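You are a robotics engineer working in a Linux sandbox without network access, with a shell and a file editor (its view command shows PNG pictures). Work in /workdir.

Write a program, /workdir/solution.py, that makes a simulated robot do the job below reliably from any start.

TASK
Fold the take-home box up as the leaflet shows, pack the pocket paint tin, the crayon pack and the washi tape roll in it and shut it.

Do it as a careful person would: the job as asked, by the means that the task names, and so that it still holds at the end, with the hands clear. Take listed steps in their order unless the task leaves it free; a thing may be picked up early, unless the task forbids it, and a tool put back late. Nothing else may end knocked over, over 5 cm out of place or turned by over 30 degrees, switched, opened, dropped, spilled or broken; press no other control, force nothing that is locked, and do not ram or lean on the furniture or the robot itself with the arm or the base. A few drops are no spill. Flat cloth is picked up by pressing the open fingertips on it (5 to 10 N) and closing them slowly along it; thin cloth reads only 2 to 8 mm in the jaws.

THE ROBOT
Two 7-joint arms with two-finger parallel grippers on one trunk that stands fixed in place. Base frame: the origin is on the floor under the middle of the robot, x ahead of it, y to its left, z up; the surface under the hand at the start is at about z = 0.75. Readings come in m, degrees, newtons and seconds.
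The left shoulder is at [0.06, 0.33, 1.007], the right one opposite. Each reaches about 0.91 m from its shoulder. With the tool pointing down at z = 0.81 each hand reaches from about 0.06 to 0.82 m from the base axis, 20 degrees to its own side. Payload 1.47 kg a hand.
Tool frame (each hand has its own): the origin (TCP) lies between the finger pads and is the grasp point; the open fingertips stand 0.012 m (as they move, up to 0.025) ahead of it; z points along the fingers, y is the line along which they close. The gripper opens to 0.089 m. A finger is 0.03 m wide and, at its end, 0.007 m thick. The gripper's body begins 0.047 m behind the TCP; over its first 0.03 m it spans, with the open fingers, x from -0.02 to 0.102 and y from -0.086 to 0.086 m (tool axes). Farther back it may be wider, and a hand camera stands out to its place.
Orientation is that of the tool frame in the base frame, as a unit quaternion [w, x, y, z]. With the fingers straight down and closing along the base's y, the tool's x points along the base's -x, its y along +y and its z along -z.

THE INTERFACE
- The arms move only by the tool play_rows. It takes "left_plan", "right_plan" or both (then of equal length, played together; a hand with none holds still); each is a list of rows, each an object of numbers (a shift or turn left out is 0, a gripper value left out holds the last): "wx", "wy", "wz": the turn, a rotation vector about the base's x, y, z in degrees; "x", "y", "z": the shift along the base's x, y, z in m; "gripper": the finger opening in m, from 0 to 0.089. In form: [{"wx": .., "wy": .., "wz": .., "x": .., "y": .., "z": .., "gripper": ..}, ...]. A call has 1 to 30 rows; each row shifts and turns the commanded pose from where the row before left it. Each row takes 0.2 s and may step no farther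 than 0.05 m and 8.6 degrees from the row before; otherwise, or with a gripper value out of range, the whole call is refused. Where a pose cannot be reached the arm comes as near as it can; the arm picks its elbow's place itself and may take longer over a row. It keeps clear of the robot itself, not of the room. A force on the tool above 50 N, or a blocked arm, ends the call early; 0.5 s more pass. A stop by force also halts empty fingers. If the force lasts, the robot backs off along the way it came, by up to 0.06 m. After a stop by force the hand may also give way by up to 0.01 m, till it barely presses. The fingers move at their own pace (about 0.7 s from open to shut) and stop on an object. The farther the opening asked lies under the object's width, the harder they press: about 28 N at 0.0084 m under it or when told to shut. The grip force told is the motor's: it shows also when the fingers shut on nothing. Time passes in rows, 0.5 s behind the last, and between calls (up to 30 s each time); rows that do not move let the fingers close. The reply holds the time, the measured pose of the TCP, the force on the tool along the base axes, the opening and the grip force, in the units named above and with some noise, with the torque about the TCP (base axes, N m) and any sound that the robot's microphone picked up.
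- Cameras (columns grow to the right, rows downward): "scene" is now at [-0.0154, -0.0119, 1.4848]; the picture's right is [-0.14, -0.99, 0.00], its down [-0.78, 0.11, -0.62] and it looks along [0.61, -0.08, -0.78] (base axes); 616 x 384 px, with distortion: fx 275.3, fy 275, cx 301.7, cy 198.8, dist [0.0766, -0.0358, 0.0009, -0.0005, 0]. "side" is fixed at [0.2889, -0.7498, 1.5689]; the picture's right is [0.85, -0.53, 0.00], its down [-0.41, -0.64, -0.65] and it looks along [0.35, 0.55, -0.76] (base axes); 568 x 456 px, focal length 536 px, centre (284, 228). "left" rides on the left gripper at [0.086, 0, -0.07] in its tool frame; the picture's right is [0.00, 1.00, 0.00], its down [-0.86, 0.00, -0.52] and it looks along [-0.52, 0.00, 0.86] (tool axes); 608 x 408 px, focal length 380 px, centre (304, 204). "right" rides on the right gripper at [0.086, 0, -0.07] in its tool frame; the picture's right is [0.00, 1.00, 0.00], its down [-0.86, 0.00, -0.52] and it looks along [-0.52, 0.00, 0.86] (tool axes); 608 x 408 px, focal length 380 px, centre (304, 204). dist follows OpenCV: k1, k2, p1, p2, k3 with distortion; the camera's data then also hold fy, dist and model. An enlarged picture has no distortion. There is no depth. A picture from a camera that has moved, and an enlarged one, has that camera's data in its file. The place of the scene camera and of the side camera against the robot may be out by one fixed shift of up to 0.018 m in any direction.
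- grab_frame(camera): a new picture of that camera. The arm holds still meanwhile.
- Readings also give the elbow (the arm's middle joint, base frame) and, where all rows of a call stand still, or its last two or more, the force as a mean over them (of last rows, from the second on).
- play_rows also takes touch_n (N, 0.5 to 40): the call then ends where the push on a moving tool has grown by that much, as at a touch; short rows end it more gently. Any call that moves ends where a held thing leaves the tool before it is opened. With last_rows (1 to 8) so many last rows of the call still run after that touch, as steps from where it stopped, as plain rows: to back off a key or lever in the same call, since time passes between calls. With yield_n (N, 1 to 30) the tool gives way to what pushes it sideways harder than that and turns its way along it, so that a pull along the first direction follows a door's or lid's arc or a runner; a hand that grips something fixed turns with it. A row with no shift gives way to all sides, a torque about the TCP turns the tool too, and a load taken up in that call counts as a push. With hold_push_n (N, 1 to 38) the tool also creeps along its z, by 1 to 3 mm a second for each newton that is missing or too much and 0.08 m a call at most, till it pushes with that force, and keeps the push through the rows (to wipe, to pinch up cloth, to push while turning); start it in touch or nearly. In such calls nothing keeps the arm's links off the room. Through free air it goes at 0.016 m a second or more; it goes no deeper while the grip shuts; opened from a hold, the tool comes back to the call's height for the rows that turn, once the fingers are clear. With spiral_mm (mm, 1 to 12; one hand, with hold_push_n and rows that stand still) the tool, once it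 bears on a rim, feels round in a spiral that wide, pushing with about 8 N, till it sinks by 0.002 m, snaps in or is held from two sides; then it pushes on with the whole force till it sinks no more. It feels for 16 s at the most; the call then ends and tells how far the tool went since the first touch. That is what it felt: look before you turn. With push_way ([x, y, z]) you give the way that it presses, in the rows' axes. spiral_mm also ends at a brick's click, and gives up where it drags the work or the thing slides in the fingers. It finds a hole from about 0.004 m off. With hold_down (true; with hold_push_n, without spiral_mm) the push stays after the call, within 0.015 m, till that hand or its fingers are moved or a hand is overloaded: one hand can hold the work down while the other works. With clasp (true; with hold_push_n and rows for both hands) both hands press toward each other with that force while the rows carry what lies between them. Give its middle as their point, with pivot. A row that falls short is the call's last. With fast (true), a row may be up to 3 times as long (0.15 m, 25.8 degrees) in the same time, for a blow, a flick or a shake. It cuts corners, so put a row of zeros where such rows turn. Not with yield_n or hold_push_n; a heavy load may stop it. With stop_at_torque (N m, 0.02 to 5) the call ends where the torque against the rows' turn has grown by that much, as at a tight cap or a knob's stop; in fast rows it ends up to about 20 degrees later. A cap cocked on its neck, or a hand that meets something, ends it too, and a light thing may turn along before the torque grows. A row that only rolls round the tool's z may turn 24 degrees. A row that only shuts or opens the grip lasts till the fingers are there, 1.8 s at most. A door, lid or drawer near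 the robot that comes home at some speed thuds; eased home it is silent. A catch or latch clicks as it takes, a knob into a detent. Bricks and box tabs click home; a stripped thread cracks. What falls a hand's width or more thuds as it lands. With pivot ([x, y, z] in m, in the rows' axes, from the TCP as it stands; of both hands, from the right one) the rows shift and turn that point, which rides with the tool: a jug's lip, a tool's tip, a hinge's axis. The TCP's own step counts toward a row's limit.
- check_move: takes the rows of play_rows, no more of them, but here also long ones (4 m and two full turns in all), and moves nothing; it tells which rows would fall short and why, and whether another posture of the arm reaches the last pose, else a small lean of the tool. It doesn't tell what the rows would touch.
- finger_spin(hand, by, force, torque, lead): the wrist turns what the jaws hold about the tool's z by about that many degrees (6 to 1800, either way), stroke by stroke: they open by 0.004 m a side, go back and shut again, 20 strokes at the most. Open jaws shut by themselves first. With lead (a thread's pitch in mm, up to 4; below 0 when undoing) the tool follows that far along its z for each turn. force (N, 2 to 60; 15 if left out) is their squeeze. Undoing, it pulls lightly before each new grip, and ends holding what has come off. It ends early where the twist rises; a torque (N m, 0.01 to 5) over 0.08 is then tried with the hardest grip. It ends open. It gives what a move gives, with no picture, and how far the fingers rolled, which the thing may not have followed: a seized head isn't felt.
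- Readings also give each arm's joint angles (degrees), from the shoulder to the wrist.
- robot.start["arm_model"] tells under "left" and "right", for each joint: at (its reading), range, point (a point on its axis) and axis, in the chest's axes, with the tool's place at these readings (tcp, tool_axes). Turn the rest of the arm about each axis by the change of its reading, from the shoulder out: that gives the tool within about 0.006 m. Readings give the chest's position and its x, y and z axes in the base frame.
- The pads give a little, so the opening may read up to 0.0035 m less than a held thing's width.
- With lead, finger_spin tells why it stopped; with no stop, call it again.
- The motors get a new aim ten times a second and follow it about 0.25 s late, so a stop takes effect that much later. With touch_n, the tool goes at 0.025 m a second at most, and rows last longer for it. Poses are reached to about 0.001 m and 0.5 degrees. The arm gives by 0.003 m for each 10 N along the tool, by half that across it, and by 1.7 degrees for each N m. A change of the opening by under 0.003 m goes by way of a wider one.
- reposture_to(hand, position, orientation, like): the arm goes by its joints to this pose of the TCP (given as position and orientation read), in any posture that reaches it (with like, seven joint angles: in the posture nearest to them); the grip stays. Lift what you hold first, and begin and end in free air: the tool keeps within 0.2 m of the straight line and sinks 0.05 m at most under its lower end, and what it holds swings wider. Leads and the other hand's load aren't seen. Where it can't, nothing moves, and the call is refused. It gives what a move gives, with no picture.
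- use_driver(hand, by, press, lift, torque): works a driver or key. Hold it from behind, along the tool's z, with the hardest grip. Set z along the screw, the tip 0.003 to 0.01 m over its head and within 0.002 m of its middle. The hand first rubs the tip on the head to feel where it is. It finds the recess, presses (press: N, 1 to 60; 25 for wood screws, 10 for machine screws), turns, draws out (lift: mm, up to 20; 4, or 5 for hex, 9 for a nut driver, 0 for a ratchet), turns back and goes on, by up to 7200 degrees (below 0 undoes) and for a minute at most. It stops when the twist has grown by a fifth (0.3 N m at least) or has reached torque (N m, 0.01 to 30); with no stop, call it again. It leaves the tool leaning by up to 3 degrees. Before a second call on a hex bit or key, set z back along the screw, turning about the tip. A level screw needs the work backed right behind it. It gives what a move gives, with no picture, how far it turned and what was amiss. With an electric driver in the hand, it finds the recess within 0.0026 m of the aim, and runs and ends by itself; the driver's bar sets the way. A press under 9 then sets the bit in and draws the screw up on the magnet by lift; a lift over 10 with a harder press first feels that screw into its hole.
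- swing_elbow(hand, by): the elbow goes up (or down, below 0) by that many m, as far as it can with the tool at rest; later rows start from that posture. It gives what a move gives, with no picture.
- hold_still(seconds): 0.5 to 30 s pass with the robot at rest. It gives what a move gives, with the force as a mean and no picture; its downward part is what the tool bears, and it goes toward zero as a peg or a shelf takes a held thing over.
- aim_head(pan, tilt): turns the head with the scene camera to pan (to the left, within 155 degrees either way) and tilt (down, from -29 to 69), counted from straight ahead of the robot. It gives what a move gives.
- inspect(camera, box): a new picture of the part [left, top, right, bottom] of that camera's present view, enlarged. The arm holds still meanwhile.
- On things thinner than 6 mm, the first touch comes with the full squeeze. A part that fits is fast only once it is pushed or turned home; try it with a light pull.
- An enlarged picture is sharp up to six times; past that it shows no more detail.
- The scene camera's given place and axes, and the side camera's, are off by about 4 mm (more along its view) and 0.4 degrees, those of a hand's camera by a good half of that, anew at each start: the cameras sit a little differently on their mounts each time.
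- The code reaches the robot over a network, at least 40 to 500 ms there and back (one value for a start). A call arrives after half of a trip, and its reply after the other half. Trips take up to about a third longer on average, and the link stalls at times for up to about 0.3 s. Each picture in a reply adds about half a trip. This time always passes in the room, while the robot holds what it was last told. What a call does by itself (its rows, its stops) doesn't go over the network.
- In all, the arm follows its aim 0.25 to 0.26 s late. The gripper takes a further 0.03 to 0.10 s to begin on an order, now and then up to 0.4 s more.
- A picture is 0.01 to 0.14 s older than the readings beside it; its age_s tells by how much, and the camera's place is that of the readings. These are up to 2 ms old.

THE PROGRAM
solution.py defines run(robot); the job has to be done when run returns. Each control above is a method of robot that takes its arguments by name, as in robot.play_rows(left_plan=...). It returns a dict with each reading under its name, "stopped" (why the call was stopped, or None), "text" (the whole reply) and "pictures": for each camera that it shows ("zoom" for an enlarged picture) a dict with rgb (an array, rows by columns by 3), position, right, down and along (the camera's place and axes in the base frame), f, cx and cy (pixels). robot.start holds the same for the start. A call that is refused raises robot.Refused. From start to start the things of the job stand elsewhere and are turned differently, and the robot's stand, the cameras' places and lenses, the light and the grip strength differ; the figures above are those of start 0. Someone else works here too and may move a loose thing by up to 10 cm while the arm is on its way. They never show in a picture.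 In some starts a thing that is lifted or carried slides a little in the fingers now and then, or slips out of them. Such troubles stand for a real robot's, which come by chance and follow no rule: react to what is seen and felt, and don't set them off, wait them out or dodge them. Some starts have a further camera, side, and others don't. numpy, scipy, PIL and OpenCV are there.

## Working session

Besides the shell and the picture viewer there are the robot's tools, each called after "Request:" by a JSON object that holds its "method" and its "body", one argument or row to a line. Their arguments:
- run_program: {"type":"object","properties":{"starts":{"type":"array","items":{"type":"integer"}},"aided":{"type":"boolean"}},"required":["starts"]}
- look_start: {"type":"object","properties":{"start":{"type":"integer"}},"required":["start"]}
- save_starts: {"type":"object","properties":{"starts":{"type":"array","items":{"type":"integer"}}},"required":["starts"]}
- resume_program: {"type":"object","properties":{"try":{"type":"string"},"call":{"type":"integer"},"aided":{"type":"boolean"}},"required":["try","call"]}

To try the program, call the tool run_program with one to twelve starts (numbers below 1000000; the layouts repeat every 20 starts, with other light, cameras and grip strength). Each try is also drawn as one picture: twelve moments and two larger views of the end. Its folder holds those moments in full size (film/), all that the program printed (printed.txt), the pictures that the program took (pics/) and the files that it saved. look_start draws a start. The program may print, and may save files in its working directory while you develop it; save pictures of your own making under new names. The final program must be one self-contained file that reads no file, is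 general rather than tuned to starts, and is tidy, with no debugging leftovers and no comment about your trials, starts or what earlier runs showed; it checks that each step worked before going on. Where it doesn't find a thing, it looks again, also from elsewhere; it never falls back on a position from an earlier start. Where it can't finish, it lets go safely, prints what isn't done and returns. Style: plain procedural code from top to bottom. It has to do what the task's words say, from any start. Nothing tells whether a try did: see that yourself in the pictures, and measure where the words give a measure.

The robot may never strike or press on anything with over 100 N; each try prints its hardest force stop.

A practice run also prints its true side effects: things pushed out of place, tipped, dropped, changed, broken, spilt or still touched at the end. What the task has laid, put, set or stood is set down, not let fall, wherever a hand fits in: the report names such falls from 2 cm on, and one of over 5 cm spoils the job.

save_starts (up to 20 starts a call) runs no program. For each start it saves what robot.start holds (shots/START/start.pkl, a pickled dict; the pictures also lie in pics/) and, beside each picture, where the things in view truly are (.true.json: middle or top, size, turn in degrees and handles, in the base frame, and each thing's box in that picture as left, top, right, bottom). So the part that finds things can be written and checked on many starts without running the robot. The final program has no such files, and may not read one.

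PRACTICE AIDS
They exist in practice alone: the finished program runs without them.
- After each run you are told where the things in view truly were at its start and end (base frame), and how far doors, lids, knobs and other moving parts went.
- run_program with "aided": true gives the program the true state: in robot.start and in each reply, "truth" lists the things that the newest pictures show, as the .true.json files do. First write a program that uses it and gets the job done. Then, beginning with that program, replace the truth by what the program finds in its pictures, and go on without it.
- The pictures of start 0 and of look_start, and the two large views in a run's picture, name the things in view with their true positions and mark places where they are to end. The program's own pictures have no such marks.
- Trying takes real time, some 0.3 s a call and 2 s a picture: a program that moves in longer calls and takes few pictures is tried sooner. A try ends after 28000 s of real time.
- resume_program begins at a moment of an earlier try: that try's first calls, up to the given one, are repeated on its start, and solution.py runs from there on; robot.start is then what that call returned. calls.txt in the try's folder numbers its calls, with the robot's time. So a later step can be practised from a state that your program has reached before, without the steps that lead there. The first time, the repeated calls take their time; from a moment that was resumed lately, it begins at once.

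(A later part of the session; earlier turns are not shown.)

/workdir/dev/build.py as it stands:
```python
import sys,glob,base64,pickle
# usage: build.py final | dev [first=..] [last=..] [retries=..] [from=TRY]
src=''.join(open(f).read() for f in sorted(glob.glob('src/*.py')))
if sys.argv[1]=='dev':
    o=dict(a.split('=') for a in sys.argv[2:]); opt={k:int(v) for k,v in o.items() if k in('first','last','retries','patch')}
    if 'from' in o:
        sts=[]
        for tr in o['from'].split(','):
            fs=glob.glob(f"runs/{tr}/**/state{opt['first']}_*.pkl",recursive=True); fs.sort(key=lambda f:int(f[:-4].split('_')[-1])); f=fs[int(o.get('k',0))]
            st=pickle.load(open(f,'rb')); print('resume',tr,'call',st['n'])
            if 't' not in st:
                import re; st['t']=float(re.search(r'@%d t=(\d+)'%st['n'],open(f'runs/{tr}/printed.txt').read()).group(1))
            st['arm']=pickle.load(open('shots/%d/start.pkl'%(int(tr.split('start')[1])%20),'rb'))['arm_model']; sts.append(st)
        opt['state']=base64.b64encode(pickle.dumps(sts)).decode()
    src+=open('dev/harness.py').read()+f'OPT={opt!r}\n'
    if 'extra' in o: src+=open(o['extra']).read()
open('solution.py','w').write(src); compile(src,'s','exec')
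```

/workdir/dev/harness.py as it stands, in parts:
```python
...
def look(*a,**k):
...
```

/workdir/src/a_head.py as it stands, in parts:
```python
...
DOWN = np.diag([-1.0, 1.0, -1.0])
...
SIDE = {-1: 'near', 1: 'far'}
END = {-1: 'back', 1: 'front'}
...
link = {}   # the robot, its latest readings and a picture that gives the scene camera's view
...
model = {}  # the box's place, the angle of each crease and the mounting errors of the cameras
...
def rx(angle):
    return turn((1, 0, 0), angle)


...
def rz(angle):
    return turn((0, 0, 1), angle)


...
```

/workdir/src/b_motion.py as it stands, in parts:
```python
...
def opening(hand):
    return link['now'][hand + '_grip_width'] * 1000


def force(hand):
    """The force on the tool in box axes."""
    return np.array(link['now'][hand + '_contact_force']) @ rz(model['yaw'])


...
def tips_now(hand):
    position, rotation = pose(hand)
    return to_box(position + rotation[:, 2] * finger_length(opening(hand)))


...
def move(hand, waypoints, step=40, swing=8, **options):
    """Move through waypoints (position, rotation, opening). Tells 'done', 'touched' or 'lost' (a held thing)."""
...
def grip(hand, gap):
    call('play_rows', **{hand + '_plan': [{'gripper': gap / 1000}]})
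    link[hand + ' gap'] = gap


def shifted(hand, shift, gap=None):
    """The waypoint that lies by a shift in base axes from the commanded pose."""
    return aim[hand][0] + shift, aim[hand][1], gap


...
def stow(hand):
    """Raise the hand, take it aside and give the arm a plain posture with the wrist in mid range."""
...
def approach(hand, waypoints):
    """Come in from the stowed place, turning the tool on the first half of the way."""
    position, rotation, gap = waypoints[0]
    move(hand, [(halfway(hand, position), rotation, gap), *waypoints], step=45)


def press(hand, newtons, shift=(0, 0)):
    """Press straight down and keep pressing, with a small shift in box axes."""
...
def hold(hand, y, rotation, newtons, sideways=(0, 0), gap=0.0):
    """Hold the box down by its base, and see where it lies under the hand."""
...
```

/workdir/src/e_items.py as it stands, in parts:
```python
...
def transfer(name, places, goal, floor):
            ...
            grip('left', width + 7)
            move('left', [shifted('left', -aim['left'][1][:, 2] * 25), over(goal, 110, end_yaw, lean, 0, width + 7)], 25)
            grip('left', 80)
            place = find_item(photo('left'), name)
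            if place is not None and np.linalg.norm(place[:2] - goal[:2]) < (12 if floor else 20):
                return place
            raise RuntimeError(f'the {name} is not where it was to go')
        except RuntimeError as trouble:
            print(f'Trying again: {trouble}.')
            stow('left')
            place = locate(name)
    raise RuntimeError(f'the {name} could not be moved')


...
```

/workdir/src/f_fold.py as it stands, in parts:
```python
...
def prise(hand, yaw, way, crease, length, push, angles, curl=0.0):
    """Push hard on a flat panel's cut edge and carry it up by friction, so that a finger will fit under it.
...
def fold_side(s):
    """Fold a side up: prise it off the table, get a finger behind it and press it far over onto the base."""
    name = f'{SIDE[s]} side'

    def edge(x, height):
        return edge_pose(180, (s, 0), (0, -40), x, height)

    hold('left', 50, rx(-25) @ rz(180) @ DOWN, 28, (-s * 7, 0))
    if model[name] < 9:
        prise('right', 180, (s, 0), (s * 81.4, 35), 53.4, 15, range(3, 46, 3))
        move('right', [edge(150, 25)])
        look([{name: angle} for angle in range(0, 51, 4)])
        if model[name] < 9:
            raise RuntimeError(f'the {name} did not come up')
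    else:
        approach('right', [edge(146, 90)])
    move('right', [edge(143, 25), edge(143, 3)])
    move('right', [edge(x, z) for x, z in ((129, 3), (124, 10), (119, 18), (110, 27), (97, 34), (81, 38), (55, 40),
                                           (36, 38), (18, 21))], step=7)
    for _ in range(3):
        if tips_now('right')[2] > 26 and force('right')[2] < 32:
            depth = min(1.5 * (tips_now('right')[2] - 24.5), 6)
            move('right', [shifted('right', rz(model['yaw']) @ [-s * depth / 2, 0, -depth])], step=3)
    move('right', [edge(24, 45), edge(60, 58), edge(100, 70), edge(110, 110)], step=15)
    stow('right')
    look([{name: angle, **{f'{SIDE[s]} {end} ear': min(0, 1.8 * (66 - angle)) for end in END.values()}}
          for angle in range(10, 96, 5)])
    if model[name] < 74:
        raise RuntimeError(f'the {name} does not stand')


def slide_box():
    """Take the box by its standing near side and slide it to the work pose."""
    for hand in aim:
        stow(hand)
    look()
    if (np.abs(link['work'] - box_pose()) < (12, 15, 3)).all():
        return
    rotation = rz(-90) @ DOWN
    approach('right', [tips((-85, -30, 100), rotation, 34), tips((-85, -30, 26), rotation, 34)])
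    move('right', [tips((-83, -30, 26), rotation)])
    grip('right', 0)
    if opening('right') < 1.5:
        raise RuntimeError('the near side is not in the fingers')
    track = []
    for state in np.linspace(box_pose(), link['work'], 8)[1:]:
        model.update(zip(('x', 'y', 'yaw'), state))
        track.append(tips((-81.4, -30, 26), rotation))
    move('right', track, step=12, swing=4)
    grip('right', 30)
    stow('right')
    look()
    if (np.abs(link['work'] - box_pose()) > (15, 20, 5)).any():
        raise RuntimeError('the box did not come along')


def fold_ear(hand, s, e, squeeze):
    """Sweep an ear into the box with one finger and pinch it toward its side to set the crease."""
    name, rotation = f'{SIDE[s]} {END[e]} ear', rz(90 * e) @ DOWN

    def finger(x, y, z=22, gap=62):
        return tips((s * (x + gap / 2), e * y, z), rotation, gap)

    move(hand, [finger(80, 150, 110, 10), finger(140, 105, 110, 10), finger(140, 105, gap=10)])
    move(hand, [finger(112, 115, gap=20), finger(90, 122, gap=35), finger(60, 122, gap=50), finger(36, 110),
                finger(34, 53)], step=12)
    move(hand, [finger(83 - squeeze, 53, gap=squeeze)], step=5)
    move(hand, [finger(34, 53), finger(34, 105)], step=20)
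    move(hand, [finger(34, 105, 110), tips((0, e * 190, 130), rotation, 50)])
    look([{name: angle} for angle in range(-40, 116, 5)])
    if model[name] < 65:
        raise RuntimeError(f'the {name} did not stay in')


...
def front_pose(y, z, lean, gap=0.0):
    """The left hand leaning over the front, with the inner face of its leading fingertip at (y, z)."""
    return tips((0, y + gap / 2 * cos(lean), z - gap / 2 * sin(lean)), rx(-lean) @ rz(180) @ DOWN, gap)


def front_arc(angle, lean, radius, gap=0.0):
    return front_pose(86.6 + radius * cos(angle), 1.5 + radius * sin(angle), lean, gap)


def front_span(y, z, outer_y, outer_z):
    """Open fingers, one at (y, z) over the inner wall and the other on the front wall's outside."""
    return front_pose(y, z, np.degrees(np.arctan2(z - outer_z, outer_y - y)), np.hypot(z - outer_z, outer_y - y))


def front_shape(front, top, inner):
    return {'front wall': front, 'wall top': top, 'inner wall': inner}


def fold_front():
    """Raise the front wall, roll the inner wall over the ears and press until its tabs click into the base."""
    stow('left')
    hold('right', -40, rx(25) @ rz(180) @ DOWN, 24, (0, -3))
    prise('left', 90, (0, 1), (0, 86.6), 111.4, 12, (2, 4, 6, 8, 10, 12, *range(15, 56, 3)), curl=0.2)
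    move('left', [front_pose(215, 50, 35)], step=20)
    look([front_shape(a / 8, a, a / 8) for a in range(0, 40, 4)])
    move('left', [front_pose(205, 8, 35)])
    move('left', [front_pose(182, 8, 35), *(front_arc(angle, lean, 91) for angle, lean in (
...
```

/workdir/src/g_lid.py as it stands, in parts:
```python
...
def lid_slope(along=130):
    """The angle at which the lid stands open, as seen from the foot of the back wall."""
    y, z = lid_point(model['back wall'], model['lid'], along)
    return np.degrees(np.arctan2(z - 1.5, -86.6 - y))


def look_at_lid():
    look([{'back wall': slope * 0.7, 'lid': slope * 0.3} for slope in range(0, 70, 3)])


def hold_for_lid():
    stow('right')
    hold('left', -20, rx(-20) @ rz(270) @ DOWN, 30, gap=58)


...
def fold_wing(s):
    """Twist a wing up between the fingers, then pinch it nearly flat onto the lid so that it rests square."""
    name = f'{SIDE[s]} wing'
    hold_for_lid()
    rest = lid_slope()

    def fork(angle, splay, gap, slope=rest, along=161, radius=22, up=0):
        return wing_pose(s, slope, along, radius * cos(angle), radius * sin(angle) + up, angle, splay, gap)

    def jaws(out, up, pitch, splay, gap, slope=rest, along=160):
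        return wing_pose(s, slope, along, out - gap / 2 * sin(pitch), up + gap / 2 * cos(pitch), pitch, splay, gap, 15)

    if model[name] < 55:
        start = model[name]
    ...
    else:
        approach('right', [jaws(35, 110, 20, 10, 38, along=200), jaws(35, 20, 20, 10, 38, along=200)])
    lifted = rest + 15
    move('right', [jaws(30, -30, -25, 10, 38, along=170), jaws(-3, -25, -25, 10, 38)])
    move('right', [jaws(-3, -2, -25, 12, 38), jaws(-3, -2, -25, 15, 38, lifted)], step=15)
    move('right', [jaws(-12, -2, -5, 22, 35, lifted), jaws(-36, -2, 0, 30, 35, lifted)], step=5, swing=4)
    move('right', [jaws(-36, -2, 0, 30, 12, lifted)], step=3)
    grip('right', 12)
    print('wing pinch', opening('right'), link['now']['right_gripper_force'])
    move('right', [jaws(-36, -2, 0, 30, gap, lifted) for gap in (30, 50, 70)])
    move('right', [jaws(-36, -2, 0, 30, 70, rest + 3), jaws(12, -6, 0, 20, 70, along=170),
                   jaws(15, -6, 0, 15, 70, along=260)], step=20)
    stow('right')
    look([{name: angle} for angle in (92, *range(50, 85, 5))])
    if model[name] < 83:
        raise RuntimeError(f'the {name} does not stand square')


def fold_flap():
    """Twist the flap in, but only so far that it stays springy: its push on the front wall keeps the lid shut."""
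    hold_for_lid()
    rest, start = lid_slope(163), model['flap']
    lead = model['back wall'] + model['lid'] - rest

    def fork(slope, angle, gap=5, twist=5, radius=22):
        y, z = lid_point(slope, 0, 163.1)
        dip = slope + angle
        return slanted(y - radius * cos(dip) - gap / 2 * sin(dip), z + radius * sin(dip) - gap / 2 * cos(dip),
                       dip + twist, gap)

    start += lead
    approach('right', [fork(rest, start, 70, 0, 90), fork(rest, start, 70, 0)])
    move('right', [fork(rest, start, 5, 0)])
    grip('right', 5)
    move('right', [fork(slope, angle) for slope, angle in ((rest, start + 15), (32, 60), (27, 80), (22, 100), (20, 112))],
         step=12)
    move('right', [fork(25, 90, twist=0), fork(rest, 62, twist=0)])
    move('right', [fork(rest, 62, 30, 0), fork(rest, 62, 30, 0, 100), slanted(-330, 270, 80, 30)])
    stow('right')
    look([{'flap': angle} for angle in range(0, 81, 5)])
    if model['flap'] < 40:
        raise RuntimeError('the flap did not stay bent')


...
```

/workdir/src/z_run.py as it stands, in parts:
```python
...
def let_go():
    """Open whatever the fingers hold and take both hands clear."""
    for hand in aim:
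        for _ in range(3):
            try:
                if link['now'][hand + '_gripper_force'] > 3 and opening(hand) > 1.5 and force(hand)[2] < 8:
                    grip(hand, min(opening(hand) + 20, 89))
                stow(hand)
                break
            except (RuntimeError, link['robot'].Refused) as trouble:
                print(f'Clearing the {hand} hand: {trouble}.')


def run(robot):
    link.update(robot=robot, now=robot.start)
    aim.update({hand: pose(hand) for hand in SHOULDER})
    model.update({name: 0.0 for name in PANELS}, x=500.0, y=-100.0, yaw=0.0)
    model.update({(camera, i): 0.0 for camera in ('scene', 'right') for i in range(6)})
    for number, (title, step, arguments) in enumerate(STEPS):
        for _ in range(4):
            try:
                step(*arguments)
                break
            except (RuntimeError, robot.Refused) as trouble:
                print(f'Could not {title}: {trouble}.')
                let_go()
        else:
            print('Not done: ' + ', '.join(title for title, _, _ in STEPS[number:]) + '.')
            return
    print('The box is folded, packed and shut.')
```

```bash
cd /workdir; python - <<'E'
s=open('src/f_fold.py').read()
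i=s.index("def fold_front():")
s=s[:i]+'''def front_bend():
    return model['wall top'] + model['inner wall']


def bend_front():
    """Scoop the flat front up, crease it at the wall's top and then at its foot."""
    if model['front wall'] + front_bend() < 8:
        prise('left', 90, (0, 1), (0, 86.6), 111.4, 12, (2, 4, 6, 8, 10, 12, *range(15, 56, 3)), curl=0.2)
        move('left', [front_pose(215, 50, 35)], step=20)
        look([front_shape(a / 8, a, a / 8) for a in range(0, 40, 4)])
        if model['front wall'] + front_bend() < 8:
            raise RuntimeError('the front did not come up')
    else:
        approach('left', [front_pose(215, 90, 35)])
    if front_bend() < 35:
        move('left', [front_pose(205, 8, 35)])
        move('left', [front_pose(182, 8, 35), *(front_arc(angle, lean, 91) for angle, lean in (
            (12, 35), (20, 35), (30, 35), (40, 30), (50, 20), (60, 10), (68, 0)))], step=8)
        move('left', [front_pose(115, 68, 0), front_pose(110, 51, 0)], step=4)
        move('left', [front_pose(135, 65, 10), front_pose(175, 60, 30)], step=10)
        look([front_shape(a, b, 5) for a in range(5, 36, 6) for b in range(20, 70, 8)])
        if front_bend() < 35:
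            raise RuntimeError('the top of the front wall is not creased')
    if model['front wall'] < 35:
        move('left', [front_pose(175, 25, 45), front_pose(155, 6, 50), front_pose(136, 6, 50)], step=12)
        move('left', [front_arc(angle, lean, 44) for angle, lean in ((15, 48), (30, 42), (45, 35), (60, 30), (75, 20))]
             + [front_pose(95, 42, 15)], step=6)
        move('left', [front_pose(150, 45, 35)], step=12)
        look([front_shape(a, b, 5) for a in range(14, 60, 6) for b in range(34, 70, 8)])
        if model['front wall'] < 35:
            raise RuntimeError('the front wall did not come up')


def roll_front():
    """Roll the inner wall over the ears, with the front wall still leaning out so that it does not trap them."""
    move('left', [front_pose(138, 80, 52, 48)], step=20)
    move('left', [front_arc(angle, 52, 84, 48) for angle in (70, 85, 97)], step=8)
    for span in ((69, 77, 103, 44), (66, 66, 104, 42), (65, 54, 103, 37), (63, 42, 100, 30), (57, 31, 93, 24),
                 (55, 21, 89, 19)):
        move('left', [front_span(*span)], step=3)
    if tips_now('left')[2] > 30:
        raise RuntimeError('the inner wall is caught on an ear')
    move('left', [front_span(55, 12, 88, 12), front_span(54, 6, 88, 6)], step=3)
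    for gap in (28, 20, 12, 4):
        move('left', [front_pose(88 - gap, 6, 0, gap)], step=3)
    move('left', [front_pose(83, 6, 0)], step=3)
    if not 7 < opening('left') < 12:
        raise RuntimeError('the inner wall does not lie against the ears')
    move('left', [front_pose(72, 6, 0, 22)], step=5)
    move('left', [front_pose(72, 80, 0, 22)])


def fold_front():
    """Raise the front wall, roll the inner wall over the ears and press until its tabs click into the base."""
    locked = {**front_shape(90, 90, 90), **{f'{SIDE[s]} {part}': 90 for s in SIDE for part in ('side', 'front ear')}}
    link['shapes'] = [locked, *(front_shape(0, b, 0) for b in (0, 10, 20, 30)),
                      *(front_shape(a, b, c) for a in (15, 25, 45) for b in (35, 50) for c in (5, 25, 45, 60))]
    stow('left')
    hold('right', -40, rx(25) @ rz(180) @ DOWN, 24, (0, -3))
    if model['front wall'] < 80:
        bend_front()
        roll_front()
    else:
        approach('left', [front_pose(83, 110, 0)])
    move('left', [front_pose(82, 80, 0), front_pose(82, 64, 0)])
    move('left', [front_pose(82, 50, 0)], touch_n=4)
    for newtons in (22, 30):
        press('left', newtons)
    height = tips_now('left')[2]
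    stow('left')
    look(link['shapes'])
    if model['front wall'] < 84 or height > 56.8:
        raise RuntimeError('the tabs are not in their slots')


'''
s=s.replace('''    hold('left', 50, rx(-25) @ rz(180) @ DOWN, 28, (-s * 7, 0))
''','''    link['shapes'] = [{name: angle, **{f'{SIDE[s]} {end} ear': np.clip(1.8 * (66 - angle), -45, 0) for end in END.values()}}
                      for angle in range(0, 96, 5)]
    hold('left', 50, rx(-25) @ rz(180) @ DOWN, 28, (-s * 7, 0))
''')
s=s.replace('''    look([{name: angle, **{f'{SIDE[s]} {end} ear': min(0, 1.8 * (66 - angle)) for end in END.values()}}
          for angle in range(10, 96, 5)])
''','''    look(link['shapes'])
''')
s=s.replace('''    move(hand, [finger(80, 150, 110, 10),''','''    link['shapes'] = [{name: angle} for angle in range(-40, 116, 5)]
    move(hand, [finger(80, 150, 110, 10),''')
s=s.replace('''    look([{name: angle} for angle in range(-40, 116, 5)])
''','''    look(link['shapes'])
''')
open('src/f_fold.py','w').write(s)

s=open('src/g_lid.py').read()
s=s.replace('''def look_at_lid():
    look([{'back wall': slope * 0.7, 'lid': slope * 0.3} for slope in range(0, 70, 3)])
''','''def open_lid_shapes():
    return [{'back wall': slope * 0.7, 'lid': slope * 0.3} for slope in range(0, 70, 3)]
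''')
s=s.replace('''    hold_for_lid()
    if lid_slope(205) < 3:
        prise''','''    link['shapes'] = open_lid_shapes()
    hold_for_lid()
    if lid_slope(205) < 3:
        prise''')
s=s.replace('''    stow('right')
    look_at_lid()
''','''    stow('right')
    look(link['shapes'])
''')
s=s.replace('''    name = f'{SIDE[s]} wing'
    hold_for_lid()
''','''    name = f'{SIDE[s]} wing'
    link['shapes'] = [{name: angle} for angle in (92, 67, *range(0, 85, 10))]
    hold_for_lid()
''')
s=s.replace('''    print('wing pinch', opening('right'), link['now']['right_gripper_force'])
''','')
s=s.replace('''    hold_for_lid()
    rest, start = lid_slope(163)''','''    link['shapes'] = [{'flap': angle} for angle in range(0, 81, 5)]
    hold_for_lid()
    rest, start = lid_slope(163)''')
s=s.replace("    look([{'flap': angle} for angle in range(0, 81, 5)])\n","    look(link['shapes'])\n")
s=s.replace('''    for hand in aim:
        stow(hand)
    look_at_lid()
''','''    link['shapes'] = [{'back wall': back, 'lid': lid} for back in range(20, 91, 10) for lid in range(5, 96, 10)]
    for hand in aim:
        stow(hand)
    look()
''')
open('src/g_lid.py','w').write(s)

s=open('src/z_run.py').read()
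s=s.replace("opening(hand) > 1.5 and force(hand)[2] < 8:","opening(hand) > 1.5:")
s=s.replace('''        for _ in range(4):
            try:
                step(*arguments)
''','''        link['shapes'] = []
        for attempt in range(4):
            try:
                if attempt and link['shapes']:
                    look(link['shapes'])
                step(*arguments)
''')
open('src/z_run.py','w').write(s)

s=open('src/e_items.py').read()
s=s.replace('''            print(f'Trying again: {trouble}.')
''','''            print(f'Trying again: {trouble}.')
            if link['now']['left_gripper_force'] > 5 and opening('left') > width - 8:
                move('left', [shifted('left', [0, 0, -tips_now('left')[2]])], step=3, touch_n=3)
                grip('left', width + 10)
''')
open('src/e_items.py','w').write(s)
E
python dev/build.py dev retries=2
```

```text
(no output)
```

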